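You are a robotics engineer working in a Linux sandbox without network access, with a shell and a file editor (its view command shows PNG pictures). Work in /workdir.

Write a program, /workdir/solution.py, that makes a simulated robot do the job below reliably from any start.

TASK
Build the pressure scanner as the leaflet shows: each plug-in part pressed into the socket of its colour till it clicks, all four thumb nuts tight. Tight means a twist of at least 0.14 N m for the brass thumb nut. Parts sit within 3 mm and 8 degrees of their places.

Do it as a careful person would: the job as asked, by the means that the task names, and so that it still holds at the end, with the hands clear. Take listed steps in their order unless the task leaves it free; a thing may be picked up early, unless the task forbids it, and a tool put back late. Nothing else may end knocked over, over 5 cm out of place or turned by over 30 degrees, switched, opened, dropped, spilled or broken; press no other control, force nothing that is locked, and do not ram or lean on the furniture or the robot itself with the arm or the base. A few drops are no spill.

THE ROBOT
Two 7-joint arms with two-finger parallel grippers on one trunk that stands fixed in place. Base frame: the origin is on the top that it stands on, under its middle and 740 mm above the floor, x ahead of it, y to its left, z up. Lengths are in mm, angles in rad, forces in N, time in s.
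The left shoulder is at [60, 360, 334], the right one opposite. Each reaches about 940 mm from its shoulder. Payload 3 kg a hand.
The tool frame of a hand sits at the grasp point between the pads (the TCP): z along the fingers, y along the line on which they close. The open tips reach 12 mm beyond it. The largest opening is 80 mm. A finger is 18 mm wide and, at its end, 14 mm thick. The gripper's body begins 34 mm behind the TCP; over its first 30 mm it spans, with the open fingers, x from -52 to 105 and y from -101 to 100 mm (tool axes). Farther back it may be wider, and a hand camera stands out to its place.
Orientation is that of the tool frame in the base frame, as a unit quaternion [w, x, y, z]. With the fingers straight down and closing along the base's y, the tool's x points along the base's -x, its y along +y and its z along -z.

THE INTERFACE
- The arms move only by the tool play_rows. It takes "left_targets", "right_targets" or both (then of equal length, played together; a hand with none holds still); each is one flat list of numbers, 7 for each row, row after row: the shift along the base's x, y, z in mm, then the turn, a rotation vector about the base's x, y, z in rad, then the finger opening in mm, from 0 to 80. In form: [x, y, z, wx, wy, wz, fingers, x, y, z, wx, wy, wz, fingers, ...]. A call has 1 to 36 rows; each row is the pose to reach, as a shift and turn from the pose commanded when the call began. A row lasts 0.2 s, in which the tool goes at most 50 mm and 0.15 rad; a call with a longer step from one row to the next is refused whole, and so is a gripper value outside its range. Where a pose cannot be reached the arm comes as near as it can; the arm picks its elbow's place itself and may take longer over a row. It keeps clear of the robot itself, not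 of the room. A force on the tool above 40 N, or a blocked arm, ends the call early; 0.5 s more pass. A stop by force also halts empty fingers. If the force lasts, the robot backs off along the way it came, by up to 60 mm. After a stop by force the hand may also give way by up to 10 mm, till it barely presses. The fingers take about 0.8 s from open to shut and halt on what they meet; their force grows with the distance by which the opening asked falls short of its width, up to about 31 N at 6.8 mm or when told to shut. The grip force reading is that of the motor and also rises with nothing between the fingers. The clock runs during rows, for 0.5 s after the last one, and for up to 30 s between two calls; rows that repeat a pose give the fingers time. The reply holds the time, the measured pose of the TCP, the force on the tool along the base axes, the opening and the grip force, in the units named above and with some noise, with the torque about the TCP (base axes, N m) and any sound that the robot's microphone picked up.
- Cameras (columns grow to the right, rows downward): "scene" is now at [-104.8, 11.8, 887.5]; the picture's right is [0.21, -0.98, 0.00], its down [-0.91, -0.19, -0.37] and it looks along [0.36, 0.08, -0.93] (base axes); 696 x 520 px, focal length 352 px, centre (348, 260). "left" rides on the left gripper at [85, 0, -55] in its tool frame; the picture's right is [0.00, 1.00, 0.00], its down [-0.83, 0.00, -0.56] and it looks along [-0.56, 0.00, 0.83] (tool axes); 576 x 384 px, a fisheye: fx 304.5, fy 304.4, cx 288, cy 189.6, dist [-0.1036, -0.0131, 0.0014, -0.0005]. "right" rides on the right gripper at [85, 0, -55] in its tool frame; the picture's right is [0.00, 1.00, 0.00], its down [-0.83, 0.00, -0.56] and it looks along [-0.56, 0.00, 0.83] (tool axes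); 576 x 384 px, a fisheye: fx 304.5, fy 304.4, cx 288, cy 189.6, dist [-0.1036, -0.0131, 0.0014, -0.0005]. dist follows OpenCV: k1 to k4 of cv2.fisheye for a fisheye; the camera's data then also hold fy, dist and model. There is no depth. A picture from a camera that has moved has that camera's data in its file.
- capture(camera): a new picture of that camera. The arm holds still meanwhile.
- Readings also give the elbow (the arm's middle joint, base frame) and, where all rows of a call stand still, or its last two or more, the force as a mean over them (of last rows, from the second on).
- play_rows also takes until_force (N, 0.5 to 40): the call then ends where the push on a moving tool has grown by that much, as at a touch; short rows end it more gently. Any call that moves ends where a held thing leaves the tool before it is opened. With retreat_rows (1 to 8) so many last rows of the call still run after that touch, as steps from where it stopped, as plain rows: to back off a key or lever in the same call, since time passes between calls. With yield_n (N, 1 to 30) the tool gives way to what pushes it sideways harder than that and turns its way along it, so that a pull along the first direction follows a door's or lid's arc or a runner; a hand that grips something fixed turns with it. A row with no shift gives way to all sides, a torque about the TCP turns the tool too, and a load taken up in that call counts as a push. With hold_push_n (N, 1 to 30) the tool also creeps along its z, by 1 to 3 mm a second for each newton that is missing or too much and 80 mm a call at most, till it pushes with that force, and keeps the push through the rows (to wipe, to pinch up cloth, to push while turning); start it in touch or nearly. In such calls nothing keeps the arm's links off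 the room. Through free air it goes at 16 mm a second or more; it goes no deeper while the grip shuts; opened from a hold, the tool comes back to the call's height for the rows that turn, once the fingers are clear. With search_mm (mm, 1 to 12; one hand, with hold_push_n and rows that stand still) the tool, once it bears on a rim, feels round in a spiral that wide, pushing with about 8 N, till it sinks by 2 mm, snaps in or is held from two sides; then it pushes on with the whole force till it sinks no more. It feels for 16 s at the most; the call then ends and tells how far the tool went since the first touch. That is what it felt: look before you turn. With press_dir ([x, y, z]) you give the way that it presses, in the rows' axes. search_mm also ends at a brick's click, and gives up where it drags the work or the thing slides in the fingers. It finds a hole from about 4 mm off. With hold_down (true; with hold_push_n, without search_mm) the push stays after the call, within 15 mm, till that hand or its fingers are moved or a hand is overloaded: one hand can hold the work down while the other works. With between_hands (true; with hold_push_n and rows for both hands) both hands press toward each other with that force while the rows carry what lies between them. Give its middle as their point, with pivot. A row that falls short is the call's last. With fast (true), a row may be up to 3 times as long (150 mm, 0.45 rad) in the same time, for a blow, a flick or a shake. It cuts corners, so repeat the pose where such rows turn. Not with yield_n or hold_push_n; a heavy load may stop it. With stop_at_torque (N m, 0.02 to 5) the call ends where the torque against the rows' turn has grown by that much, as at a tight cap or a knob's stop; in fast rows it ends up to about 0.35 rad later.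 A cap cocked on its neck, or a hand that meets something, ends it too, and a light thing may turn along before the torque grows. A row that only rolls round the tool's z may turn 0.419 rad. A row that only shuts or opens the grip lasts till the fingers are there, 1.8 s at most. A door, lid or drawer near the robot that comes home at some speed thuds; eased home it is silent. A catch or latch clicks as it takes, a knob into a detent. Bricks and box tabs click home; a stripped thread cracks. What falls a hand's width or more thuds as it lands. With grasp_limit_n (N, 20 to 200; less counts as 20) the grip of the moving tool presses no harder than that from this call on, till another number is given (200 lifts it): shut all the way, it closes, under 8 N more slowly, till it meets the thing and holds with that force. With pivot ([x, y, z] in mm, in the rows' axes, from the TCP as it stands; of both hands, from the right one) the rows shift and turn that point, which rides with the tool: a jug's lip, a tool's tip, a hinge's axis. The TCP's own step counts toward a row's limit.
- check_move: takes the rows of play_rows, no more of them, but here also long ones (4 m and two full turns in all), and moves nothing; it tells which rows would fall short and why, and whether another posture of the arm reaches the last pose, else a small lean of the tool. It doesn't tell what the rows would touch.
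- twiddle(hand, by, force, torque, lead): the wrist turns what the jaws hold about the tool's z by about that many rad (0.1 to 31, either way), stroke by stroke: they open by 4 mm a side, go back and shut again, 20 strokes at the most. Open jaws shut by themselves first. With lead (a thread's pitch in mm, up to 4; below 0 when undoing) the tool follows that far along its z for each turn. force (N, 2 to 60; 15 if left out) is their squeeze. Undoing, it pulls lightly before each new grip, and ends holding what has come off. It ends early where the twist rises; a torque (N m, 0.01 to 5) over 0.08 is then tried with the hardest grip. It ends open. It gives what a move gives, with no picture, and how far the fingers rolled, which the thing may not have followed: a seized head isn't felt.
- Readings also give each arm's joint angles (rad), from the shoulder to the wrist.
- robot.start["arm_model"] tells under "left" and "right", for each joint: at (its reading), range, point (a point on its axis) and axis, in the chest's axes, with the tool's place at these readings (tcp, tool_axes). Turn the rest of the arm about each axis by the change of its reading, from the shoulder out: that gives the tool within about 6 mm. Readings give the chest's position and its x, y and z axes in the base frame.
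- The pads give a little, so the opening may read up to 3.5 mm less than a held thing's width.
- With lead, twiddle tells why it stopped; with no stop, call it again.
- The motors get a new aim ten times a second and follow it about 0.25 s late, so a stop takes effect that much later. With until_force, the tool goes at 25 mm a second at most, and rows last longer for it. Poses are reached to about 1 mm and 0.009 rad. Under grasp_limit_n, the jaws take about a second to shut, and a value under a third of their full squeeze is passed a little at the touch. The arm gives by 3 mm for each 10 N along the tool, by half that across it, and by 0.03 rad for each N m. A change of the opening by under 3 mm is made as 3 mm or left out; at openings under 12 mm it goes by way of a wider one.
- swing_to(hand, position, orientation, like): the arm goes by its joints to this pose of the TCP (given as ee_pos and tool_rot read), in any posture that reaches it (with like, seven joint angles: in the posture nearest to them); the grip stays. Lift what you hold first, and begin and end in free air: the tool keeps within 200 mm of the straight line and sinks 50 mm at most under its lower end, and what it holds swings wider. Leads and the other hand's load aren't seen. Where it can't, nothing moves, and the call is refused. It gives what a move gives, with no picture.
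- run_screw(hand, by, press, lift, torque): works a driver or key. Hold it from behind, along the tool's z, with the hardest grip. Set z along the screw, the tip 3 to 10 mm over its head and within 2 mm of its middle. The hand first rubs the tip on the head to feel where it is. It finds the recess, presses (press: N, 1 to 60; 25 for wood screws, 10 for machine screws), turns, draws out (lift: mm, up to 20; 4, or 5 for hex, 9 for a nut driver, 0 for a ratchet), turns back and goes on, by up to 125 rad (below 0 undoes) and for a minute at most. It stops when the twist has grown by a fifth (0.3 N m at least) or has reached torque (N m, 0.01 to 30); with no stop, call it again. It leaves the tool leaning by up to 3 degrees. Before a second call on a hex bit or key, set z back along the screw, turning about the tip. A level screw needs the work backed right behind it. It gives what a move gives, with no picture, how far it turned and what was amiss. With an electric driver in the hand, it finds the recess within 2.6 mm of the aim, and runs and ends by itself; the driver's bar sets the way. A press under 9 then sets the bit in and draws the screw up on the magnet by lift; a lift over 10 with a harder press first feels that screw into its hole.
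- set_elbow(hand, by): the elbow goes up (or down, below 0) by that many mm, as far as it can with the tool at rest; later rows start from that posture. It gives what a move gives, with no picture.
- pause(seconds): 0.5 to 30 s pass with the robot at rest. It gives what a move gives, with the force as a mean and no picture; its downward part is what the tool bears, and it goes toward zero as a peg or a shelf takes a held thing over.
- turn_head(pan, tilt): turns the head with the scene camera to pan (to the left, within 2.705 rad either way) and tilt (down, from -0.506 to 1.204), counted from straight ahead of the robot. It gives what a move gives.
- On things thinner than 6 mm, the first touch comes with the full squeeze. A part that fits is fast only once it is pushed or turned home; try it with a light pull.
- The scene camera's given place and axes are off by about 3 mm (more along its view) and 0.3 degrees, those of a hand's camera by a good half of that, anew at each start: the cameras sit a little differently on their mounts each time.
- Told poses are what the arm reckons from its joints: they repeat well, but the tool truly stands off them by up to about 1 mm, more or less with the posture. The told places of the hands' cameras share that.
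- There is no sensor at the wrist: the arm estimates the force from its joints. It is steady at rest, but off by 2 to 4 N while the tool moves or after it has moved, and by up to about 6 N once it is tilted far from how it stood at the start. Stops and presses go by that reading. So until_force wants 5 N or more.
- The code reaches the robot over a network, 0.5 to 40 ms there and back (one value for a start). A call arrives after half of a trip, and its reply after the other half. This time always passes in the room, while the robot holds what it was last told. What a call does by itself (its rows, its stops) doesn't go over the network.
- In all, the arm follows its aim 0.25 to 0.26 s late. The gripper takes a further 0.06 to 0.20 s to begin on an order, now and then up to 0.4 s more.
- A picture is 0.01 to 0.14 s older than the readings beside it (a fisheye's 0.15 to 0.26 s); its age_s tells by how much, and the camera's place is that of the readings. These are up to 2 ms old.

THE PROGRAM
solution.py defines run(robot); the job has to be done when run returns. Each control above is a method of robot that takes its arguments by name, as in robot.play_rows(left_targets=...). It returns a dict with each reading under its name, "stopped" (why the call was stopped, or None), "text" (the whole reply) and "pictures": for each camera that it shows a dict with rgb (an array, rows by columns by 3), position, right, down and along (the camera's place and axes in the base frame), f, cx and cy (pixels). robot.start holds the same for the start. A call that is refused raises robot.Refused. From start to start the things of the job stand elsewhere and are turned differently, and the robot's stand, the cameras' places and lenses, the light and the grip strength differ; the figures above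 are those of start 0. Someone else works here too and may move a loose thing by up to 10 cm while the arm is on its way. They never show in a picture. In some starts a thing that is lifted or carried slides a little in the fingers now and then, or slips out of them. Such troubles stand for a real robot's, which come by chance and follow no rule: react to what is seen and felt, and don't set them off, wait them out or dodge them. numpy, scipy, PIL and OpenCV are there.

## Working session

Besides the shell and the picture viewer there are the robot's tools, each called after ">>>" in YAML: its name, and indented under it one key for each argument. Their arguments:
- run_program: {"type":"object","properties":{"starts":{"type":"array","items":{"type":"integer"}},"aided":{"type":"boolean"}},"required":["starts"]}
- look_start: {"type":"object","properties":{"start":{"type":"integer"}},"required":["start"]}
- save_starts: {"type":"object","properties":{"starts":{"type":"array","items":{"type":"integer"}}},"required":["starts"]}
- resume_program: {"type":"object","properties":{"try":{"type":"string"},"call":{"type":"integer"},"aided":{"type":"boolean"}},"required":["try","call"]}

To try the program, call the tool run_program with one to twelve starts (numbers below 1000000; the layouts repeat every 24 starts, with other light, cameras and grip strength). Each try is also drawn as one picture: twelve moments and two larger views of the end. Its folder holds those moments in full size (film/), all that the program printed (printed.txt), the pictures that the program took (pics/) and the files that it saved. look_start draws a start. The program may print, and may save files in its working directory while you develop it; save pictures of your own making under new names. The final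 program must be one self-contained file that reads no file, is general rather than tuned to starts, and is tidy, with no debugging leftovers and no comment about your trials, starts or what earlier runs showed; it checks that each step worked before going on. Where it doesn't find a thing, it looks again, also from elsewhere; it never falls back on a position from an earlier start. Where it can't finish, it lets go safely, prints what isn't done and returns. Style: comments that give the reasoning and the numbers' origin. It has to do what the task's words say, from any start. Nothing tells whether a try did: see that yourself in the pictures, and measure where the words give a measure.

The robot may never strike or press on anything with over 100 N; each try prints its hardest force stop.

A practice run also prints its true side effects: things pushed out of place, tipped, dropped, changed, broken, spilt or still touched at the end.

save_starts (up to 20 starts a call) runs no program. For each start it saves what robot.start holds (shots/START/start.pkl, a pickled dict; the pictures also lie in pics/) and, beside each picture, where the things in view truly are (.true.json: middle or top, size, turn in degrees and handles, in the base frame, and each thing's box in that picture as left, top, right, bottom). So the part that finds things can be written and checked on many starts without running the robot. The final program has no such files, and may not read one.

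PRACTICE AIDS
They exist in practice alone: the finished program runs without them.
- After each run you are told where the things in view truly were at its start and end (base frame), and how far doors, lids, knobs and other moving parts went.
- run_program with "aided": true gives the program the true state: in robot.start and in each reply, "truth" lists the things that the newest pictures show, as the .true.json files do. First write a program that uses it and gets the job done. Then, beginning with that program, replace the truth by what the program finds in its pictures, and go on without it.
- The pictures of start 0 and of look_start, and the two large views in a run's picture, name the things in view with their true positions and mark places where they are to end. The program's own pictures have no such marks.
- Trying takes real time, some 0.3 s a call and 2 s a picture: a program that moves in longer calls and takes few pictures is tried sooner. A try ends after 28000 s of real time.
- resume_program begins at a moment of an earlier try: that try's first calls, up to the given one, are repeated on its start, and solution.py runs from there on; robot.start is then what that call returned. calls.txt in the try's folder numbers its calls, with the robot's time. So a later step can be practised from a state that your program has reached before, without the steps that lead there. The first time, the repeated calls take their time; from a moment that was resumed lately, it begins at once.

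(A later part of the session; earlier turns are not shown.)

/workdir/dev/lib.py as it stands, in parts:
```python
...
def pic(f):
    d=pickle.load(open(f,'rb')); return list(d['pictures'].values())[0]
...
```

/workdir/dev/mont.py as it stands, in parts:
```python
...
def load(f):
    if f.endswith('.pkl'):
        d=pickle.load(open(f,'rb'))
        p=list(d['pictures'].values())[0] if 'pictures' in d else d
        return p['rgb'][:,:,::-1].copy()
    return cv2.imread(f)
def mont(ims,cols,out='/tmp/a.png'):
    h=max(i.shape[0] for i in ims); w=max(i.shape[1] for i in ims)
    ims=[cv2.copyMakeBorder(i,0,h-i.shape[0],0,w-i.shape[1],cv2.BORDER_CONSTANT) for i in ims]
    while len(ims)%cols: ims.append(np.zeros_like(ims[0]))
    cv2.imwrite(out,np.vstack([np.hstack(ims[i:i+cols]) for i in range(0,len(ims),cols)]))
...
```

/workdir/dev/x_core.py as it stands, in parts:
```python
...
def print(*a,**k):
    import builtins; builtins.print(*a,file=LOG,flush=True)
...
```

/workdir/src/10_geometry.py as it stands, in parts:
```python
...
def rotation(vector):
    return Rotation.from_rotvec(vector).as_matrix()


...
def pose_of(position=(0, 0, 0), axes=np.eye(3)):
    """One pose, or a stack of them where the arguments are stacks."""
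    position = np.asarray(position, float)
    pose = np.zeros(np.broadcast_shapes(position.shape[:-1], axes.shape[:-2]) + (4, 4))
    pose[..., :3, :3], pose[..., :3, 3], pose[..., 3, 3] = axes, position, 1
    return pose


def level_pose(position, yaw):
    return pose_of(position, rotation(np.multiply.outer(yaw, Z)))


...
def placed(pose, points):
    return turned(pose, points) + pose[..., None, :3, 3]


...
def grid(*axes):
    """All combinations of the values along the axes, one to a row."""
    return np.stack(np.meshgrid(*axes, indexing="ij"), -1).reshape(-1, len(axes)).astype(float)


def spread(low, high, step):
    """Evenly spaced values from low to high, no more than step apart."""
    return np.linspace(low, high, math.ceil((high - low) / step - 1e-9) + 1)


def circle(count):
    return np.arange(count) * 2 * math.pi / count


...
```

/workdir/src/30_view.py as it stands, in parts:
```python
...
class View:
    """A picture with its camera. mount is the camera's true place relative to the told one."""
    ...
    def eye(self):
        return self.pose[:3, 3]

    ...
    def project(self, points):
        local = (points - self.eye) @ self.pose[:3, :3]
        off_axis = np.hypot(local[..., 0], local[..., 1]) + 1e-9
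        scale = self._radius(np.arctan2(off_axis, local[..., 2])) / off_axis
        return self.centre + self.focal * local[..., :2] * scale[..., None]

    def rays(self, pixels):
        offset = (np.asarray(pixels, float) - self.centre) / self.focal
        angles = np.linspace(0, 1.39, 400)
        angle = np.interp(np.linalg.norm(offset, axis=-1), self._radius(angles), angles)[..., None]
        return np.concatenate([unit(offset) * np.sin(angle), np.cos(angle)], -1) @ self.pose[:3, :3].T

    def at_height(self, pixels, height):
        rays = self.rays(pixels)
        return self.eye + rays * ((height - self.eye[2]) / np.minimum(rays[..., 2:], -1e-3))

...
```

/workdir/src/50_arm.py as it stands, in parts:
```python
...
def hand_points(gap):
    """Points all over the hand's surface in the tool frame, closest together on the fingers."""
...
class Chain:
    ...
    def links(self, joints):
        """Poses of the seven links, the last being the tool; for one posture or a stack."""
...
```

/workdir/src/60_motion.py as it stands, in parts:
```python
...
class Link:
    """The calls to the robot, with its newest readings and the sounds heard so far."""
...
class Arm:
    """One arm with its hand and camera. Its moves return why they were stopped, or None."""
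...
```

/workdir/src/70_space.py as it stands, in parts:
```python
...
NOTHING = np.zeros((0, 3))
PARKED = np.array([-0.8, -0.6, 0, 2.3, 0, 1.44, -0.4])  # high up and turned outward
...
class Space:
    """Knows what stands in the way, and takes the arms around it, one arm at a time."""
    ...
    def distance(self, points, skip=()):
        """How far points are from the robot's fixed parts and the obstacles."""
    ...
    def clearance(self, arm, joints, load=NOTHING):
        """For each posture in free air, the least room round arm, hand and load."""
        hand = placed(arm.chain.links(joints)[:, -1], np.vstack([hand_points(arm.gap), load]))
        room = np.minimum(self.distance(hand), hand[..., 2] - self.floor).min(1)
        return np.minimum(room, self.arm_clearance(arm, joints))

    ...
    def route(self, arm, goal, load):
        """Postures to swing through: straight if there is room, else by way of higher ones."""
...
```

```bash
cd /workdir && cat src/60_motion.py src/70_space.py
```

```text
# --------------------------------------------------------------------------------------- motion

OPEN = 80
DOWN = np.diag([-1.0, 1.0, -1.0])


class Setback(Exception):
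    """A step did not work out; the caller looks again and retries."""


def hand_axes(yaw, pitch=0.0):
    """Fingers down, turned by yaw, then pitched about their closing line (camera going up)."""
    return rotation(np.multiply.outer(yaw, Z)) @ DOWN @ rotation(np.multiply.outer(pitch, Y))


class Link:
    """The calls to the robot, with its newest readings and the sounds heard so far."""

    def __init__(self, robot):
        self.robot, self.readings, self.sounds = robot, robot.start, []

    def call(self, control, **arguments):
        self.readings = getattr(self.robot, control)(**arguments)
        if self.readings.get("heard"):
            self.sounds.append(str(self.readings["heard"]))
        return self.readings["stopped"]


class Arm:
    """One arm with its hand and camera. Its moves return why they were stopped, or None."""

    def __init__(self, link, side):
        self.link, self.side = link, side
        self.chain = Chain(link.readings["arm_model"][side], link.readings["chest position"])
        self.aim = self.tool  # the commanded pose, from which rows count
        self.opening = OPEN
        self.mount = np.eye(4)

    def reading(self, name):
        return np.array(self.link.readings[f"{self.side}_{name}"], float)

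    @property
    def tool(self):
        axes = Rotation.from_quat(np.roll(self.reading("tool_rot"), -1)).as_matrix()
        return pose_of(self.reading("ee_pos"), axes)

    @property
    def joints(self):
        return self.reading("joint angles")

    @property
    def gap(self):
        return float(self.reading("finger_gap"))

    def _play(self, shift, turn, count, **options):
        rows = np.linspace(0, 1, count + 1)[1:, None] * np.concatenate([shift, turn])
        targets = np.column_stack([rows, np.full(count, self.opening)]).ravel().tolist()
        stopped = self.link.call("play_rows", **{f"{self.side}_targets": targets}, **options)
        self.aim = nudged(self.aim, rows[-1])
        if stopped or distance(self.aim, self.tool) > 2:  # twice what the arm may miss a pose by
            self.aim = self.tool
        return stopped

    def move(self, goal, step=30, **options):
        """Goes straight to the pose, step mm a row."""
        shift, turn = goal[:3, 3] - self.aim[:3, 3], turn_between(self.aim, goal)
        count = math.ceil(max(np.linalg.norm(shift) / step, np.linalg.norm(turn) / 0.12, 1))
        return self._play(shift, turn, min(count, 36), **options)

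    def stay(self, rows=1, **options):
        return self._play(np.zeros(3), np.zeros(3), rows, **options)

    def roll(self, angle, shift=np.zeros(3), step=0.4, **options):
        """Turns about the fingers' direction, clockwise as seen from the wrist."""
        return self._play(shift, angle * self.aim[:3, 2], max(math.ceil(abs(angle) / step), 1), **options)

    def grip(self, opening):
        self.opening = opening
        return self.stay()

    def swing(self, joints, splits=5):
        """Goes straight in the joints. The robot refuses some long swings, but takes their halves."""
        goal = self.chain.links(joints)[-1]
        orientation = np.roll(Rotation.from_matrix(goal[:3, :3]).as_quat(), 1)
        try:
            stopped = self.link.call("swing_to", hand=self.side, position=goal[:3, 3].tolist(),
                                     orientation=orientation.tolist(), like=joints.tolist())
        except self.link.robot.Refused:
            if not splits:
                raise Setback("the arm finds no way") from None
            return self.swing((self.joints + joints) / 2, splits - 1) or self.swing(joints, splits - 1)
        self.aim = self.tool if stopped else goal
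        return stopped

    def look(self):
        time.sleep(0.6)  # the arm settles, and a fisheye's picture is up to 0.26 s old
        picture = self.link.robot.capture(camera=self.side)["pictures"][self.side]
        return View(picture, self.mount, self.gap)

# ---------------------------------------------------------------------------------------- space

CLUTTER = 28  # no small part, rail or holder on the table is taller
NOTHING = np.zeros((0, 3))
PARKED = np.array([-0.8, -0.6, 0, 2.3, 0, 1.44, -0.4])  # high up and turned outward


def ball_distance(points, middles, radii):
    squares = np.square(points).sum(-1)[..., None] + np.square(middles).sum(-1)[..., None, :]
    squares -= 2 * points @ np.swapaxes(middles, -1, -2)
    return (np.sqrt(np.abs(squares)) - radii).min(-1)


class Space:
    """Knows what stands in the way, and takes the arms around it, one arm at a time."""

    def __init__(self, arms):
        self.arms = arms
        self.obstacles = {}  # name: (pose, boxes)
        self.floor = CLUTTER  # travelling hands stay above this

    def other(self, arm):
        return self.arms[arm is self.arms[0]]

    def distance(self, points, skip=()):
        """How far points are from the robot's fixed parts and the obstacles."""
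        nearest = body_distance(points)
        for name, (pose, boxes) in self.obstacles.items():
            if name not in skip:
                local = (points - pose[:3, 3]) @ pose[:3, :3]
                for box in boxes:
                    nearest = np.minimum(nearest, box_distance(local, *box))
        return nearest

    def arm_clearance(self, arm, joints):
        """For each posture, the least room round the arm's links and between them and the hand."""
        balls = arm.chain.balls(joints)
        hand = placed(arm.chain.links(joints)[:, -1], hand_points(OPEN)[::3])
        inner = BALLS[:, 0] < 2
        outer = np.minimum(self.distance(balls[:, ~inner]), balls[:, ~inner, 2] - CLUTTER)
        return np.minimum((outer - BALLS[~inner, 4]).min(1),
                          ball_distance(hand, balls[:, inner], BALLS[inner, 4]).min(1))

    def clearance(self, arm, joints, load=NOTHING):
        """For each posture in free air, the least room round arm, hand and load."""
        hand = placed(arm.chain.links(joints)[:, -1], np.vstack([hand_points(arm.gap), load]))
        room = np.minimum(self.distance(hand), hand[..., 2] - self.floor).min(1)
        return np.minimum(room, self.arm_clearance(arm, joints))

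    def _leg_clearance(self, arm, start, end, load):
        joints = np.linspace(start, end, math.ceil(np.abs(end - start).max() / 0.07) + 2)
        other = self.other(arm)
        # A ball of 125 mm, 70 mm behind the TCP, holds a whole hand with its camera.
        radii = np.append(BALLS[:, 4], 125)
        mine, theirs = (np.concatenate([chain.balls(q), placed(chain.links(q)[..., -1, :, :], -70 * Z[None])], -2)
                        for chain, q in ((arm.chain, joints), (other.chain, other.joints)))
        between = (ball_distance(mine, theirs, radii) - radii).min(1)
        room = np.minimum(self.clearance(arm, joints, load), between)
        # Where it starts or ends in a narrow place, it only must not get narrower.
        return room.min(), min(room[0], room[-1])

    def route(self, arm, goal, load):
        """Postures to swing through: straight if there is room, else by way of higher ones."""
        start = arm.joints

        def raised(joints, rise):
            via, strain = arm.chain.solve(shifted(arm.chain.links(joints)[-1:], rise * Z), joints)
            return via[0] if np.isfinite(strain[0]) else joints

        def ways():
            middle = (start + goal) / 2
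            yield []
            for rise in (25, 60, 130):
                yield [raised(middle, rise)]
                yield [raised(start, rise), raised(goal, rise)]
            for lean in (0.2, -0.3):
                hub = np.array([middle[0] + middle[2], lean, 0, 1.9 - lean, 0, 1.24, middle[6]])
                yield [raised(start, 100), hub, raised(goal, 100)]

        needed = min(12, *(self._leg_clearance(arm, end, end, load)[0] - 2 for end in (start, goal)))
        for way in ways():
            stops = [start, *way, goal]
            if all(self._leg_clearance(arm, a, b, load)[0] >= needed for a, b in zip(stops, stops[1:])):
                return stops[1:]
        raise Setback("there is no free way for the arm")

    def travel(self, arm, goal, load=NOTHING):
        if goal is not PARKED:
            self.park(self.other(arm))
        for joints in self.route(arm, goal, load):
            if arm.swing(joints):
                raise Setback("the arm was stopped on its way")

    def park(self, arm):
        if np.abs(arm.joints - PARKED).max() > 0.3:
            self.travel(arm, PARKED)

    def viewpoint(self, target, reach, pitches, arms=None, yaws=circle(16), away_from=None):
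        """An arm and a posture from which its camera looks at the target from that far off."""
        choices = grid(yaws, pitches)
        axes = hand_axes(*choices.T)
        eyes = target - reach * axes @ CAMERA[:3, 2]
        tools = pose_of(eyes - axes @ CAMERA[:3, 3], axes)
        liking = 2 * np.abs(choices[:, 1] - pitches[0])
        if away_from is not None:
            liking += 20 * np.maximum(unit(eyes - target) @ unit(away_from - target) - 0.8, 0)
        liking[self.distance(np.linspace(target, eyes, 12)[4:]).min(0) < 12] = np.inf
        options = []
        for arm in arms or self.arms:
            joints, strain = arm.chain.solve(tools)
            cost = liking + strain + 0.3 * np.abs(joints - arm.joints).max(1)
            cost += 0.5 * (np.abs(arm.joints - PARKED).max() < 0.3)
            options += [(cost[k], arm, joints[k]) for k in np.flatnonzero(np.isfinite(cost))]
        for _, arm, joints in sorted(options, key=lambda option: option[0]):
            if self.clearance(arm, joints[None])[0] > 15:
                return arm, joints
        raise Setback("there is no room to look from")
```

```bash
cd /workdir && cat dev/lib.py dev/collect.py dev/mont.py; ls runs | tail -30; ls runs/022_start10
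```

```text
import sys,glob,pickle,json,os
sys.path.insert(0,'/workdir/dev')
from mont import mont
for _f in sorted(glob.glob('/workdir/src/*.py')): exec(compile(open(_f).read(),_f,'exec'))
np.set_printoptions(precision=2,suppress=True,linewidth=170)
def pic(f):
    d=pickle.load(open(f,'rb')); return list(d['pictures'].values())[0]
def overlay(v,items,sc=3,crop=None,pad=12,size=None):
    pts=[v.outline(s,p)[1] for s,p in items]
    allp=np.vstack(pts) if pts else np.zeros((0,2))
    H,W=v.rgb.shape[:2]
    if crop is None or not len(allp): x0,y0,x1,y1=0,0,W,H
    else:
        c=(allp.min(0)+allp.max(0))/2; h=(allp.max(0)-allp.min(0))/2+pad
        if size: h[:]=h.max()
        x0,y0=np.maximum(c-h,0).astype(int); x1,y1=np.minimum(c+h,[W,H]).astype(int)
    if size: sc=size/max(x1-x0,y1-y0)
    im=cv2.resize(np.clip(v.rgb[y0:y1,x0:x1,::-1],0,255).astype(np.uint8),None,fx=sc,fy=sc,interpolation=cv2.INTER_CUBIC)
    for k,P in enumerate(pts):
        for x,y in P: cv2.circle(im,(int(((x-x0+.5)*sc-.5)*16),int(((y-y0+.5)*sc-.5)*16)),14,[(255,0,255),(255,255,0),(0,255,255)][k%3],-1,cv2.LINE_AA,4)
    return im
import pickle
LOG=open('log.txt','w')
def log(*a): print(*a,file=LOG,flush=True)
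def quick_leaflet(views):
    masks=[]
    for v in views:
        L=np.log(v.rgb+4); u=L[...,0]-L[...,1]; m=np.median(u[(u<-.3)&(np.abs(L[...,2]-L[...,1])<.3)]); masks.append(np.clip(u/m,0,1).astype(np.float32)*2-1)
    best=np.array([500,0,0.])
    for st,n in ((16,(9,16,3)),(4,(5,5,4))):
        G=best+grid(*[np.arange(-k,k+1) for k in n])*[st,st,st/250]; P=level_pose(G*[1,1,0],G[:,2])@pose_of([0,0,0],rotation(-.94*Y)); sc=0
        for d,sg in ((st*.7,-1),(-st*.7,1)):
            pts=np.vstack([grid([d],spread(-190,190,40),[0]),grid(spread(20,140,40),[-210+d,210-d],[0])]); W=placed(P,pts)
            for v,m in zip(views,masks): px=v.project(W); sc=sc+sg*(sample(m,px)*v.within(px)).sum(1)
        best=G[np.argmax(sc)]
    return P[np.argmax(sc)]
def run(robot):
    views=[]
    t00=time.time()
    link=Link(robot); arms=[Arm(link,'right'),Arm(link,'left')]; sp=Space(arms); truth={}
    def note(r):
        for t in [t for t in r.get('truth',[]) if t['name']!='leaflet' or abs(t['centre'][1])<400]: truth[(t['name'],tuple(np.round(np.array(t['centre'])/8)) if 'nut' in t['name'] or 'spacer' in t['name'] else 0)]=t
    note(robot.start)
    def look(arm,name):
        time.sleep(.6); r=robot.capture(camera=arm.side); note(r); r['gap']=arm.gap; views.append(View(r['pictures'][arm.side])); del views[7:]; r['joints']={a.side:a.joints for a in arms}
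        pickle.dump(r,open(name+'.pkl','wb')); log(name,link.readings['time'],round(time.time()-t00,1),arm.side,arm.joints)
    sp.floor=275
    for a in arms: a.move(shifted(a.aim,(max(340-a.aim[2,3],0))*Z))
    k=0
    for a,pts in ((arms[0],((170,-520),(430,-420),(430,-120),(170,-170))),(arms[1],((400,400),(430,130),(170,170)))):
        for x,y in pts:
            sp.travel(*sp.viewpoint(np.array([x,y,0.]),410,[.6],[a],np.array([-.3,0,.3]))); look(a,'survey%d'%k); k+=1
    for (n,_),t in truth.items():
        yaw=np.radians(t['yaw']); c=np.array(t['centre'])
        if n=='leaflet' and abs(c[1])<400:
            P=level_pose(c*[1,1,0],yaw+np.pi/2)@pose_of([-100,0,0],rotation(-.94*Y)); sp.obstacles[n]=(P,np.array([[[0,-215,-200],[335,215,0]]]))
        if 'board' in n and ('sensor' in n or 'logger' in n) or n=='scanner base': sp.obstacles[n]=(level_pose(c*[1,1,0],yaw),np.array([[[-75,-52,0],[75,52,55]]]))
    P=quick_leaflet(views); log('leaflet',P[:3,3],yaw_of(P),sp.obstacles.get('leaflet',[np.eye(4)])[0][:3,3]); sp.obstacles['leaflet']=(P,np.array([[[0,-215,-200],[335,215,0]]]))
    sp.floor=CLUTTER
    k=0
    for (n,_),t in list(truth.items()):
        small=any(w in n for w in('pressure','spacer','thumb','controller mod','terminal'))
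        if (small and (t['tilt']>3 or t['foot_top_z'][0]>1 or hash(n+str(_))%2==0)) or n in('scanner base','sensor board','logger board'):
            c=np.array(t['centre']); nm=n.split()[0]+str(k); k+=1
            try:
                a,q=sp.viewpoint(c,190 if small else 230,[.6,.3,0]); sp.travel(a,q); look(a,nm+'_a')
                if small: a,q=sp.viewpoint(c,160,[0,.3,.6,.9],away_from=(a.tool@CAMERA)[:3,3]); sp.travel(a,q); look(a,nm+'_b')
            except Setback as e: log('SETBACK',nm,c,e,a.side,q.round(3).tolist(),a.joints.tolist())
    pickle.dump(list(truth.values()),open('truth.pkl','wb'))
import sys,pickle,cv2,numpy as np
def load(f):
    if f.endswith('.pkl'):
        d=pickle.load(open(f,'rb'))
        p=list(d['pictures'].values())[0] if 'pictures' in d else d
        return p['rgb'][:,:,::-1].copy()
    return cv2.imread(f)
def mont(ims,cols,out='/tmp/a.png'):
    h=max(i.shape[0] for i in ims); w=max(i.shape[1] for i in ims)
    ims=[cv2.copyMakeBorder(i,0,h-i.shape[0],0,w-i.shape[1],cv2.BORDER_CONSTANT) for i in ims]
    while len(ims)%cols: ims.append(np.zeros_like(ims[0]))
    cv2.imwrite(out,np.vstack([np.hstack(ims[i:i+cols]) for i in range(0,len(ims),cols)]))
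if __name__=='__main__':
    cols=int(sys.argv[1]); sc=float(sys.argv[2])
    mont([cv2.resize(load(f)[::-1,::-1],None,fx=sc,fy=sc,interpolation=cv2.INTER_CUBIC if sc>1 else cv2.INTER_AREA) for f in sys.argv[3:]],cols)
004_start2
006_start2
007_start19
008_start19
009_start19
010_start19
011_start19
012_start19
013_start19
014_start19
015_start19
016_start19
017_start19
018_start19
019_start19
020_start19
021_start11
021_start2
022_start0
022_start1
022_start10
022_start12
022_start2
022_start3
022_start4
022_start5
022_start6
022_start7
022_start8
022_start9
blue4_a.pkl
blue4_b.pkl
brass7_a.pkl
brass7_b.pkl
calls.txt
film
film.png
log.txt
logger2_a.pkl
pics
printed.txt
scanner0_a.pkl
sensor1_a.pkl
solution.py
survey0.pkl
survey1.pkl
survey2.pkl
survey3.pkl
survey4.pkl
survey5.pkl
survey6.pkl
terminal6_a.pkl
terminal6_b.pkl
truth.pkl
white5_a.pkl
white5_b.pkl
```

View /workdir/runs/022_start10/film.png

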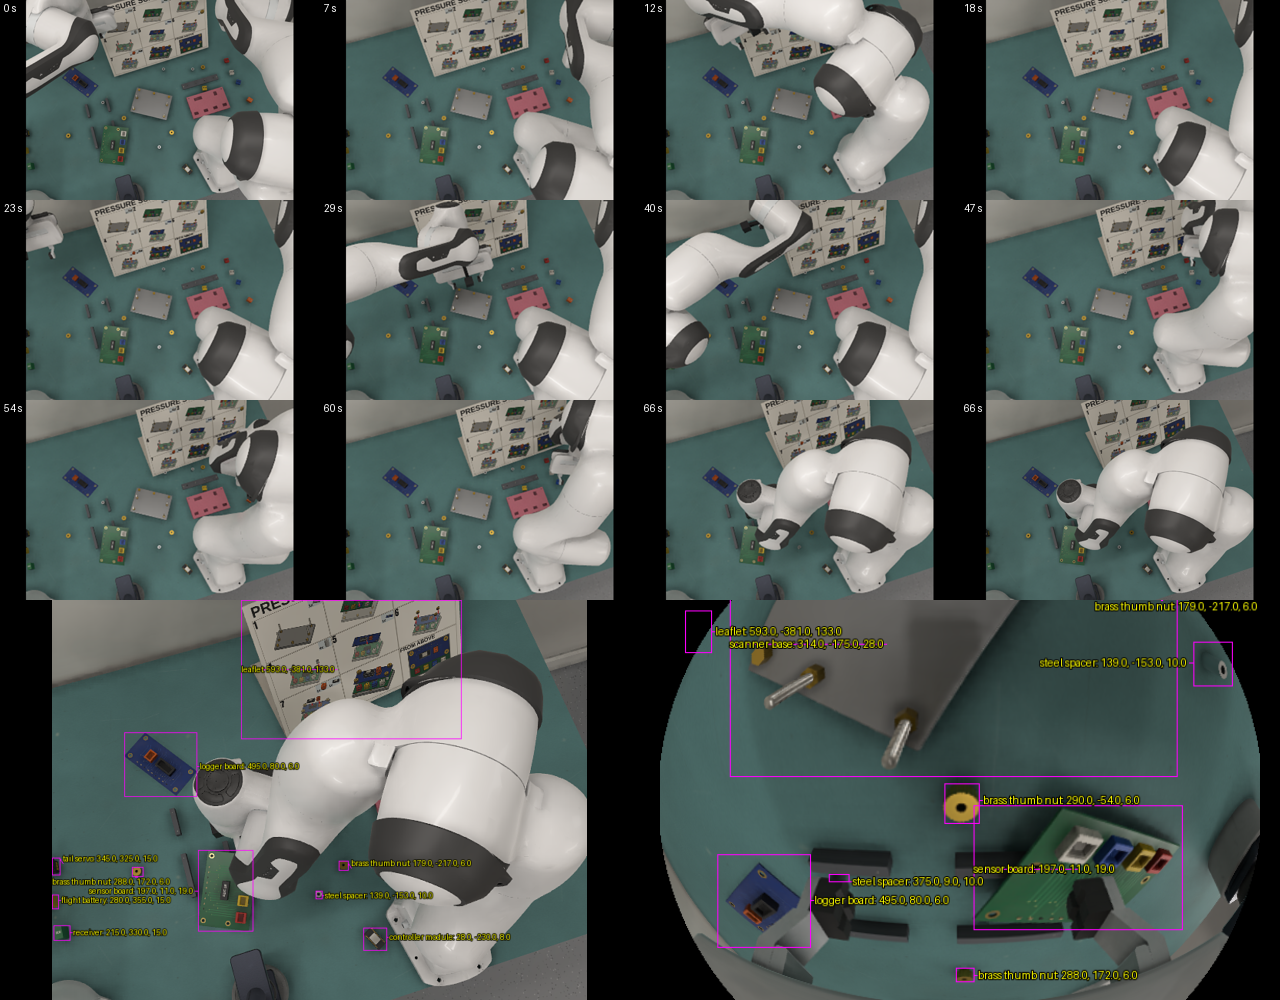

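```bash
cd /workdir && for s in 10 8 2; do echo == $s; cat runs/022_start$s/log.txt | cut -c1-260; tail -8 runs/022_start$s/calls.txt | cut -c1-250; done
```

```text
== 10
survey0 6.5 8.4 right [-0.609 -0.635 -0.049  2.681 -0.223  1.669 -0.298]
survey1 8.9 12.1 right [ 0.007 -0.033 -0.028  2.119 -0.182  1.63  -0.278]
survey2 11.2 16.2 right [0.428 0.183 0.08  1.84  0.106 1.705 0.192]
survey3 13.9 20.2 right [ 0.642 -0.567  0.084  2.635  0.269  1.635  0.339]
survey4 19.5 28.0 left [-0.164 -0.098 -0.009  2.19   0.068  1.648  0.11 ]
survey5 22.4 32.1 left [0.316 0.127 0.096 1.922 0.218 1.651 0.37 ]
survey6 25.8 37.0 left [ 0.641 -0.567  0.086  2.634  0.267  1.634  0.34 ]
leaflet [ 476. -272.    0.] 0.0 [0. 0. 0.]
scanner0_a 29.3 42.5 left [0.738 0.607 0.232 1.662 0.361 1.278 0.78 ]
sensor1_a 31.7 47.1 left [0.892 0.216 0.195 2.262 0.138 1.248 0.225]
logger2_a 34.8 52.5 left [0.347 0.569 0.117 1.74  0.194 1.384 0.375]
SETBACK steel3 [ 439. -266.   10.] the arm was stopped on its way left [1.299, 1.115, -0.168, 0.925, -0.398, 1.385, -1.021] [0.958, 0.813, -0.063, 1.15, -0.188, 1.55, -0.552]
blue4_a 46.6 62.8 right [-0.562  0.152 -0.016  2.519 -0.124  1.066 -0.094]
blue4_b 48.6 65.7 right [-0.614  0.023 -0.066  2.789  0.058  0.63   0.054]
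white5_a 50.6 69.7 right [-0.298  0.202 -0.094  2.447 -0.234  1.068 -0.222]
white5_b 54.1 73.4 right [-0.473 -0.021 -0.091  2.934  0.009  0.227 -1.749]
terminal6_a 57.7 77.3 right [-0.555  0.031 -0.188  2.709 -0.23   0.984 -0.168]
terminal6_b 59.7 81.4 right [-0.522  0.386 -0.157  2.436 -0.19   1.201 -0.147]
brass7_a 63.1 85.4 right [0.621 0.332 0.171 2.267 0.185 1.112 0.276]
brass7_b 65.8 88.7 right [ 0.689  0.099  0.209  2.784 -0.098  0.262 -0.579]
38 57.7 s swing_to
39 58.3 s capture
40 59.7 s swing_to
41 60.3 s capture
42 63.1 s swing_to
43 63.8 s capture
44 65.8 s swing_to
45 66.4 s capture
== 8
survey0 6.6 8.0 right [-0.607 -0.637 -0.056  2.681 -0.222  1.665 -0.298]
survey1 9.1 12.3 right [-0.012 -0.031 -0.012  2.119 -0.18   1.63  -0.284]
survey2 11.1 15.8 right [0.429 0.187 0.08  1.834 0.099 1.71  0.197]
survey3 13.8 20.6 right [ 0.642 -0.569  0.087  2.634  0.267  1.639  0.339]
survey4 20.0 28.4 left [-0.187 -0.099  0.009  2.19   0.07   1.649  0.108]
survey5 22.1 32.4 left [0.321 0.124 0.093 1.925 0.218 1.648 0.374]
survey6 25.4 36.8 left [ 0.639 -0.565  0.086  2.63   0.271  1.639  0.344]
leaflet [488. -36.   0.] 0.016 [0. 0. 0.]
scanner0_a 28.6 40.8 left [0.67  0.407 0.166 1.946 0.187 1.346 0.358]
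sensor1_a 31.4 44.1 left [ 0.602 -0.175  0.152  2.772  0.003  1.141 -0.04 ]
logger2_a 34.3 47.5 left [0.485 0.206 0.061 2.264 0.079 1.262 0.11 ]
steel3_a 36.2 50.5 left [0.41  0.51  0.148 1.96  0.244 1.211 0.408]
steel3_b 38.6 54.2 left [ 0.637  0.262  0.065  2.487 -0.044  0.394  0.744]
steel4_a 45.0 60.5 right [-0.14   0.112  0.084  2.606 -0.051  1.025 -0.017]
SETBACK steel4 [ 326. -382.    6.] the arm was stopped on its way left [1.2, 1.103, 0.048, 0.971, -0.049, 1.069, 0.068] [0.274, 0.312, 0.038, 1.536, -0.028, 1.281, -0.124]
SETBACK steel5 [ 352. -246.   16.] the arm was stopped on its way left [0.788, 0.956, 0.239, 1.196, 0.294, 1.373, 0.85] [0.483, 0.588, 0.143, 1.342, 0.079, 1.361, 0.332]
SETBACK steel6 [ 394. -296.   10.] the arm was stopped on its way left [0.737, 1.024, 0.29, 1.133, 0.356, 1.196, 1.141] [0.522, 0.637, 0.147, 1.272, 0.093, 1.388, 0.447]
SETBACK blue7 [103.   4.  12.] the arm was stopped on its way left [1.053, 0.252, 0.222, 2.381, 0.25, 1.066, 0.315] [0.562, 0.578, 0.178, 1.367, 0.08, 1.382, 0.438]
SETBACK terminal8 [ 380. -187.   10.] the arm was stopped on its way left [0.7, 0.856, 0.226, 1.384, 0.291, 1.323, 0.753] [0.579, 0.62, 0.19, 1.351, 0.108, 1.388, 0.487]
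SETBACK brass9 [ 300. -173.    6.] the arm was stopped on its way left [0.852, 0.797, 0.195, 1.478, 0.205, 1.377, 0.54] [0.609, 0.642, 0.201, 1.354, 0.106, 1.396, 0.496]
SETBACK brass10 [ 399. -247.    6.] the arm was stopped on its way left [0.778, 1.128, 0.218, 0.9, 0.267, 1.511, 0.842] [0.614, 0.674, 0.206, 1.312, 0.12, 1.412, 0.517]
33 50.8 s swing_to
34 51.9 s swing_to
35 53.3 s swing_to
36 54.4 s swing_to
37 55.7 s swing_to
38 56.7 s swing_to
39 57.6 s swing_to
40 58.6 s swing_to
== 2
survey0 6.3 8.2 right [-0.602 -0.639 -0.059  2.683 -0.225  1.667 -0.293]
survey1 8.7 11.9 right [-0.026 -0.028  0.003  2.114 -0.182  1.635 -0.283]
survey2 11.5 16.3 right [0.393 0.183 0.112 1.841 0.099 1.703 0.19 ]
survey3 14.9 20.9 right [ 0.648 -0.567  0.079  2.634  0.267  1.634  0.339]
survey4 20.6 29.1 left [-0.157 -0.101 -0.017  2.192  0.066  1.642  0.11 ]
survey5 22.8 33.2 left [0.318 0.129 0.098 1.918 0.215 1.655 0.374]
survey6 25.3 37.2 left [ 0.646 -0.567  0.08   2.634  0.269  1.639  0.342]
leaflet [480. -36.   0.] -0.048 [0. 0. 0.]
scanner0_a 28.5 41.6 left [0.745 0.457 0.229 1.881 0.223 1.332 0.476]
sensor1_a 31.3 46.2 left [ 0.963 -0.143  0.23   2.738  0.04   1.145 -0.026]
logger2_a 33.6 49.4 left [ 0.548  0.208  0.063  2.264 -0.119  1.267 -0.103]
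red3_a 39.2 55.5 right [-0.204  0.052  0.054  2.681  0.157  1.002  0.117]
SETBACK red3 [ 309. -368.    9.] the arm was stopped on its way left [1.207, 1.002, 0.057, 1.15, -0.057, 0.991, 0.484] [0.639, 0.564, 0.059, 1.456, -0.047, 1.127, 0.246]
yellow4_a 53.4 67.9 right [-0.148  0.211 -0.047  2.429 -0.115  1.091 -0.11 ]
yellow4_b 58.6 74.2 right [ 0.546 -0.037 -0.86   2.937 -0.126  0.232 -2.941]
blue5_a 64.4 80.3 right [ 1.028  0.607  0.03   1.77  -0.309  1.318 -0.351]
blue5_b 67.7 83.8 right [ 0.773  0.339  0.127  2.353 -0.098  0.456 -0.59 ]
white6_a 70.0 87.1 right [0.454 0.314 0.082 2.265 0.063 1.157 0.106]
white6_b 72.7 90.6 right [ 0.407  0.047  0.168  2.833 -0.028  0.258 -0.579]
terminal7_a 75.1 93.6 right [0.386 0.169 0.079 2.508 0.033 1.065 0.049]
terminal7_b 82.4 99.0 left [ 1.07   0.6    0.087  1.895 -0.079  0.648  0.815]
brass8_a 84.8 102.5 left [0.564 0.25  0.061 2.391 0.133 1.091 0.14 ]
brass8_b 92.2 108.7 right [ 0.991  0.44   0.108  2.194 -0.093  0.517  0.387]
SETBACK brass9 [ 153. -265.    6.] the arm finds no way left [1.061, 0.864, 0.255, 1.387, 0.264, 1.317, 0.755] [0.983, 0.822, 0.271, 1.417, 0.237, 1.319, 0.724]
53 92.2 s swing_to
54 92.8 s capture
55 96.9 s swing_to
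56 99.9 s swing_to
57 101.5 s swing_to
58 102.7 s swing_to
59 103.6 s swing_to
60 104.5 s swing_to
```

```bash
cd /workdir && cat > /tmp/t.py <<'E'
exec(open('/workdir/dev/lib.py').read())
st=pickle.load(open('shots/10/start.pkl','rb'))
class R: start=st
link=Link(R); arms=[Arm(link,'right'),Arm(link,'left')]; sp=Space(arms); a=arms[1]
def test(foot,yaw,qs):
    P=level_pose([*foot,0],yaw)@pose_of([0,0,0],rotation(-.94*Y)); sp.obstacles['leaflet']=(P,np.array([[[0,-215,-200],[335,215,0]]]))
    for q in qs:
        q=np.array(q); T=a.chain.links(q)[-1]; h=placed(T,hand_points(80)); d=sp.distance(h)
        print(T[:3,3].round(),sp.clearance(a,q[None]).round(),h[d.argmin()].round(),d.min().round())
    return P
s=[0.347,0.569,0.117,1.74,0.194,1.384,0.375]; g=[1.299, 1.115, -0.168, 0.925, -0.398, 1.385, -1.021]
test((476,-272),0,[s,g,[0.958, 0.813, -0.063, 1.15, -0.188, 1.55, -0.552]])
st['left_joint angles']=s; st['right_joint angles']=PARKED
r=sp.route(a,np.array(g),NOTHING); print(np.array(r))
stops=[np.array(s)]+r
for u,v in zip(stops,stops[1:]): test((476,-272),0,np.linspace(u,v,8)); print()
print('start 8')
test((488,-36),0.016,[[0.274, 0.312, 0.038, 1.536, -0.028, 1.281, -0.124],[0.483, 0.588, 0.143, 1.342, 0.079, 1.361, 0.332],[0.614, 0.674, 0.206, 1.312, 0.12, 1.412, 0.517]])
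print('start 2')
test((480,-36),-0.048,[[0.639, 0.564, 0.059, 1.456, -0.047, 1.127, 0.246],[0.983, 0.822, 0.271, 1.417, 0.237, 1.319, 0.724]])
for s in (10,8,2,0,6,9):
    for t in json.load(open(glob.glob(f'shots/{s}/pics/*scene*.true.json')[0])):
        if 'leaflet' in t['name'] or 'wall' in t['name']: print(s,t)
E
python3 /tmp/t.py; sed -n 24,36p runs/022_start10/calls.txt; ls runs/022_start8/film
```

```text
[534.  80. 143.] [41.] [570. -21. 161.] 41.0
[ 411. -294.  106.] [63.] [ 459. -322.  102.] 74.0
[ 511. -152.  202.] [21.] [ 614. -177.  225.] 21.0
[[ 0.82  0.69 -0.02  1.24 -0.11  1.62 -0.34]
 [ 1.3   1.11 -0.17  0.93 -0.4   1.39 -1.02]]
[534.  80. 143.] [41.] [570. -21. 161.] 41.0
[539.  57. 154.] [40.] [557. -48. 176.] 40.0
[542.  33. 166.] [47.] [618.  -8. 208.] 50.0
[544.   9. 179.] [27.] [603. -40. 209.] 27.0
[543. -16. 192.] [22.] [605. -44. 207.] 22.0
[540. -42. 207.] [34.] [597. -79. 223.] 34.0
[535. -68. 223.] [21.] [643. -46. 260.] 21.0
[527. -93. 239.] [26.] [633. -82. 260.] 26.0

[527. -93. 239.] [26.] [633. -82. 260.] 26.0
[ 520. -122.  219.] [21.] [ 626. -128.  241.] 21.0
[ 510. -151.  199.] [21.] [ 613. -174.  223.] 21.0
[ 496. -180.  180.] [25.] [ 594. -221.  204.] 25.0
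[ 480. -210.  161.] [34.] [ 569. -267.  185.] 34.0
[ 460. -238.  142.] [48.] [ 538. -311.  165.] 48.0
[ 437. -267.  124.] [59.] [ 490. -286.  120.] 59.0
[ 411. -294.  106.] [63.] [ 459. -322.  102.] 74.0

start 8
[688. 164. 378.] [95.] [680. 124. 365.] 95.0
[617. -46. 281.] [34.] [636.   3. 262.] 34.0
[ 521. -142.  239.] [76.] [ 587. -138.  262.] 76.0
start 2
[609. -86. 258.] [15.] [641. -42. 246.] 15.0
[ 233. -267.  119.] [75.] [ 200. -312.  115.] 76.0
24 35.4 s capture
25 38.0 s swing_to
26 39.2 s swing_to
27 40.1 s swing_to
28 43.8 s swing_to
29 44.6 s swing_to
30 46.6 s swing_to
31 47.2 s capture
32 48.6 s swing_to
33 49.2 s capture
34 50.6 s swing_to
35 51.3 s capture
36 54.1 s swing_to
00_0s.png
01_7s.png
02_12s.png
03_17s.png
04_23s.png
05_29s.png
06_29s.png
07_34s.png
08_43s.png
09_48s.png
10_54s.png
11_59s.pngTraceback (most recent call last):
  File "/tmp/t.py", line 23, in <module>
    if 'leaflet' in t['name'] or 'wall' in t['name']: print(s,t)
                    ~^^^^^^^^
TypeError: string indices must be integers, not 'str'
```

View /workdir/runs/022_start8/film.png

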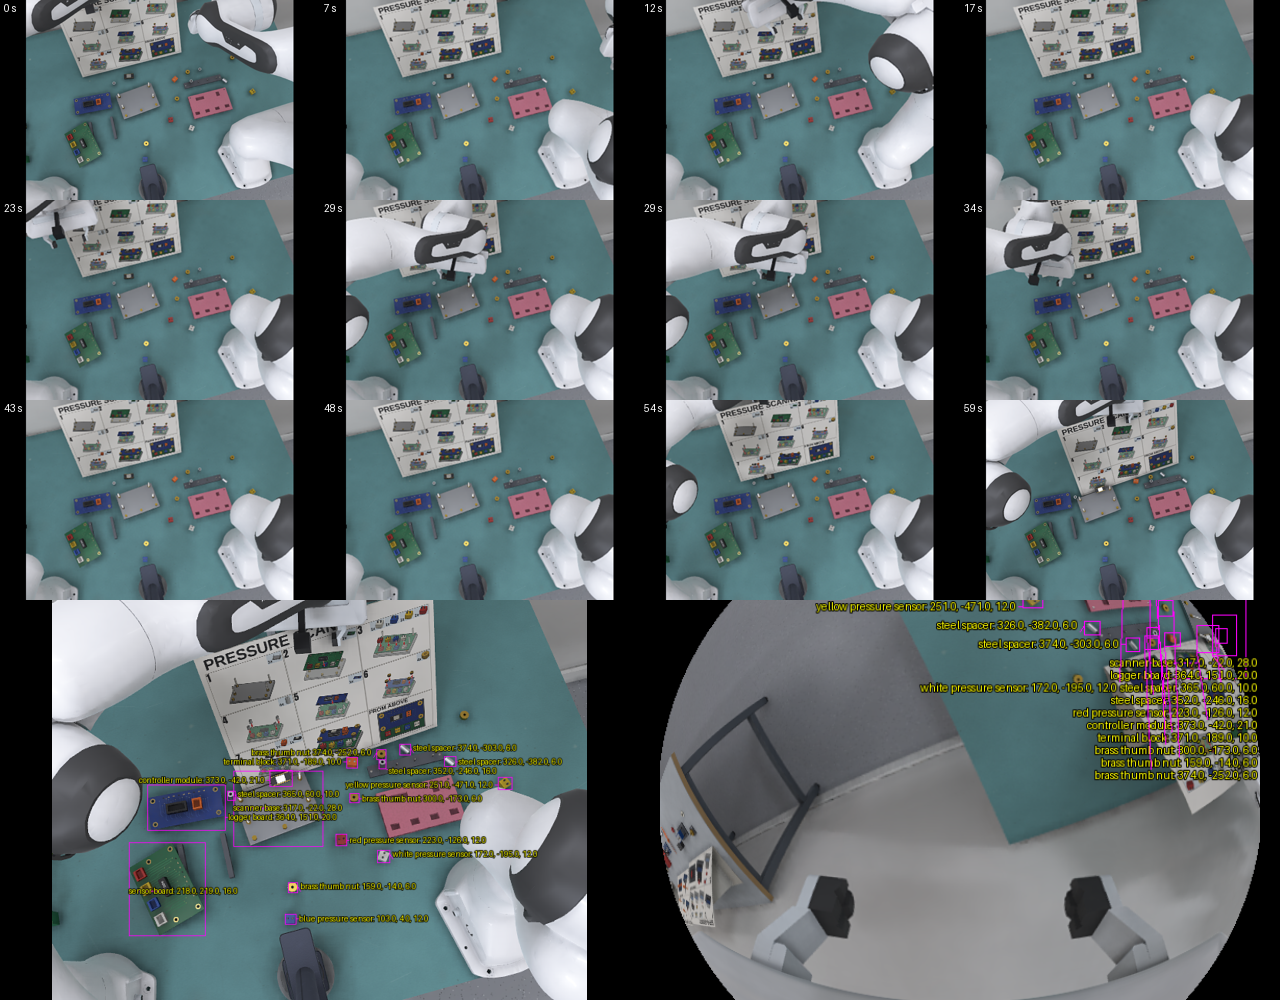

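```bash
cd /workdir && cat > /tmp/t.py <<'E'
exec(open('/workdir/dev/lib.py').read())
for s in (10,8,2):
    d=json.load(open(glob.glob(f'shots/{s}/pics/*scene*.true.json')[0]))
    for t in (d if isinstance(d,list) else d.get('things',list(d.values())[0])):
        if 'leaflet' in t['name'] or 'wall' in t['name']: print(s,t)
P=level_pose([488,-36,0],0.016)@pose_of([0,0,0],rotation(-.94*Y))
ims=[]
for k in (1,2,4,5):
    v=View(pic(f'runs/022_start8/survey{k}.pkl')); im=v.rgb[...,::-1].astype(np.uint8).copy()
    pts=np.vstack([grid([0,335],spread(-210,210,10),[0]),grid(spread(0,335,10),[-210,210],[0])])
    for x,y in v.project(placed(P,pts)): cv2.circle(im,(int(x),int(y)),1,(255,0,255),-1)
    ims.append(im)
st=pickle.load(open('shots/8/start.pkl','rb'))
for c in ('left','right'):
    v=View(st['pictures'][c]); im=v.rgb[...,::-1].astype(np.uint8).copy()
    for x,y in v.project(placed(P,pts)): cv2.circle(im,(int(x),int(y)),1,(255,0,255),-1)
    ims.append(im); print(st[c+'_ee_pos'])
mont(ims,2)
E
python3 /tmp/t.py
```

```text
[608.0, 45.1, 309.6]
[409.1, -322.8, 285.0]
```

View /tmp/a.png

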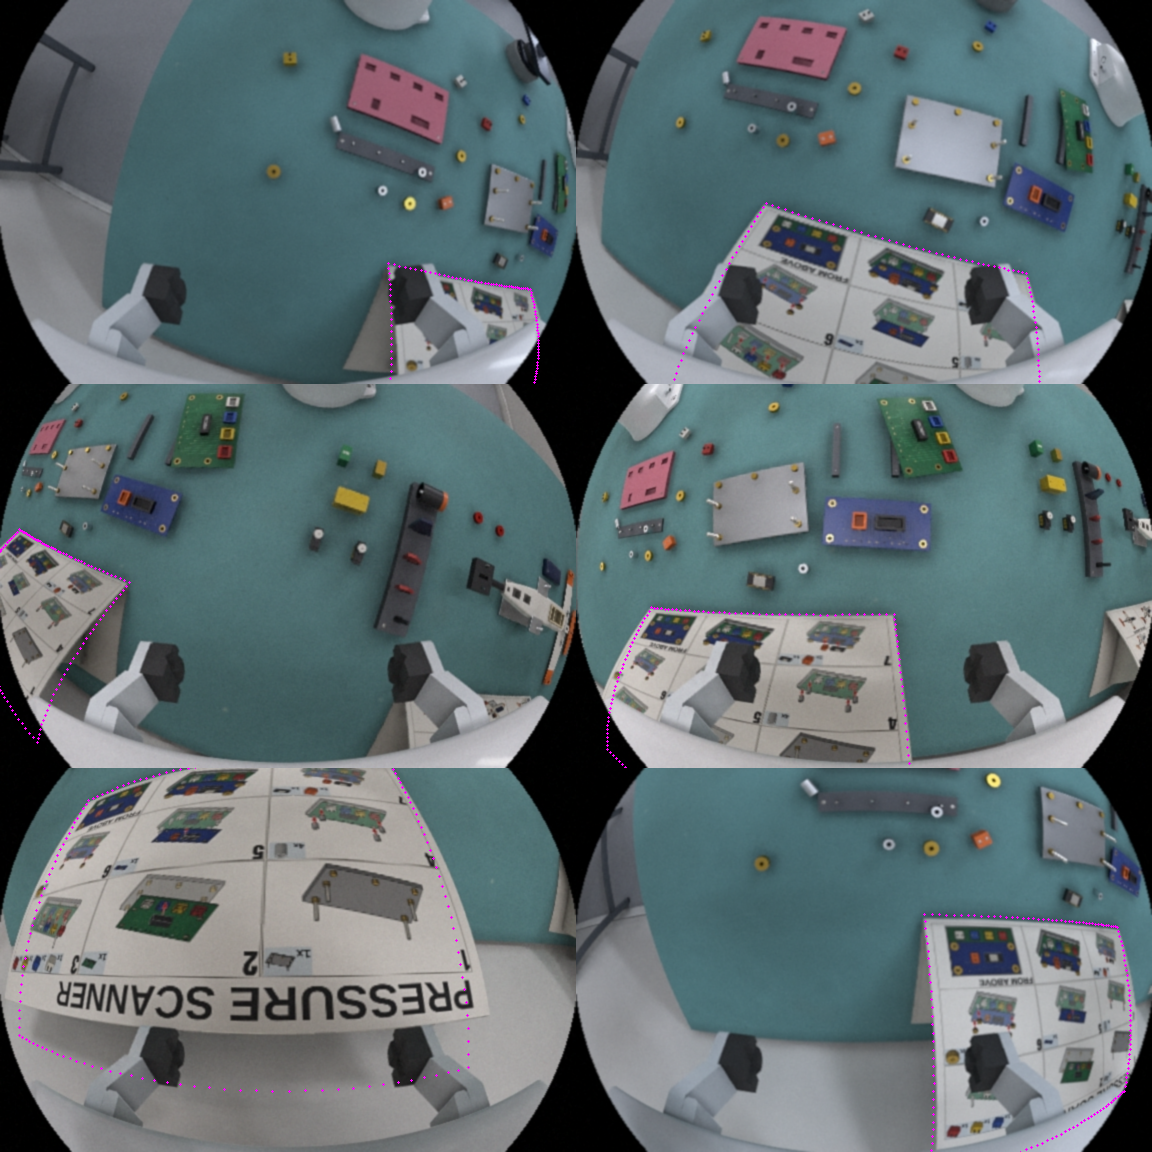

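```bash
cd /workdir && cat > /tmp/t.py <<'E'
exec(open('/workdir/dev/lib.py').read())
st=pickle.load(open('shots/8/start.pkl','rb'))
v=View(st['pictures']['left'])
r=v.rays(np.array([489.,247])); 
for y in (170,174,178): print(v.eye+r*(y-v.eye[1])/r[1])
for z in (255,266,275): print(v.at_height(np.array([[489.,247],[260,263],[20,230]]),z))
print('wall',v.at_height(np.array([[490.,172],[560,177]]),0))
v=View(st['pictures']['right'])
print('wall',v.at_height(np.array([[693.-576,1028-768],[800-576,1041-768],[925-576,1040-768]]),0))
print('stand',v.at_height(np.array([[912.-576,1023-768],[925-576,915-768]]),0))
import collections
for s in range(24):
    for f in glob.glob(f'shots/{s}/pics/*.true.json'):
        d=json.load(open(f))
        if s==0: print(d.keys())
        L=[t for k in d.values() if isinstance(k,list) for t in k if isinstance(t,dict) and 'leaflet' in t.get('name','')]
        if L: print(s,[{k:t[k] for k in t if k not in('box','name')} for t in L]); break
E
python3 /tmp/t.py | cut -c1-330
```

```text
[632.29 170.   265.26]
[635.84 174.   262.08]
[639.4  178.   258.89]
[[ 643.73  182.89  255.  ]
 [ 644.4    31.29  255.  ]
 [ 642.15 -200.32  255.  ]]
[[ 631.47  169.07  266.  ]
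 [ 632.07   32.77  266.  ]
 [ 630.05 -175.46  266.  ]]
[[ 621.43  157.77  275.  ]
 [ 621.98   33.99  275.  ]
 [ 620.14 -155.12  275.  ]]
wall [[732.93 402.59   0.  ]
 [732.48 726.24   0.  ]]
wall [[ 730.84 -669.02   -0.  ]
 [ 737.18 -436.      0.  ]
 [ 733.65 -214.05    0.  ]]
stand [[ 687.41 -243.11    0.  ]
 [ 491.68 -245.3     0.  ]]
dict_keys(['time_s', 'things'])
dict_keys(['time_s', 'things'])
dict_keys(['time_s', 'things'])
1 [{'centre': [584.0, -122.0, 133.0], 'size': [420.0, 193.0, 265.0], 'yaw': -82.0, 'tilt': 0, 'foot_top_z': [0.0, 265.0]}]
11 [{'centre': [557.0, 70.0, 133.0], 'size': [420.0, 193.0, 265.0], 'yaw': -91.0, 'tilt': 0, 'foot_top_z': [0.0, 265.0]}]
16 [{'centre': [568.0, -173.0, 133.0], 'size': [420.0, 193.0, 265.0], 'yaw': -88.0, 'tilt': 0, 'foot_top_z': [0.0, 265.0]}]
23 [{'centre': [529.0, 91.0, 133.0], 'size': [420.0, 193.0, 265.0], 'yaw': -92.0, 'tilt': 0, 'foot_top_z': [0.0, 265.0]}]
```

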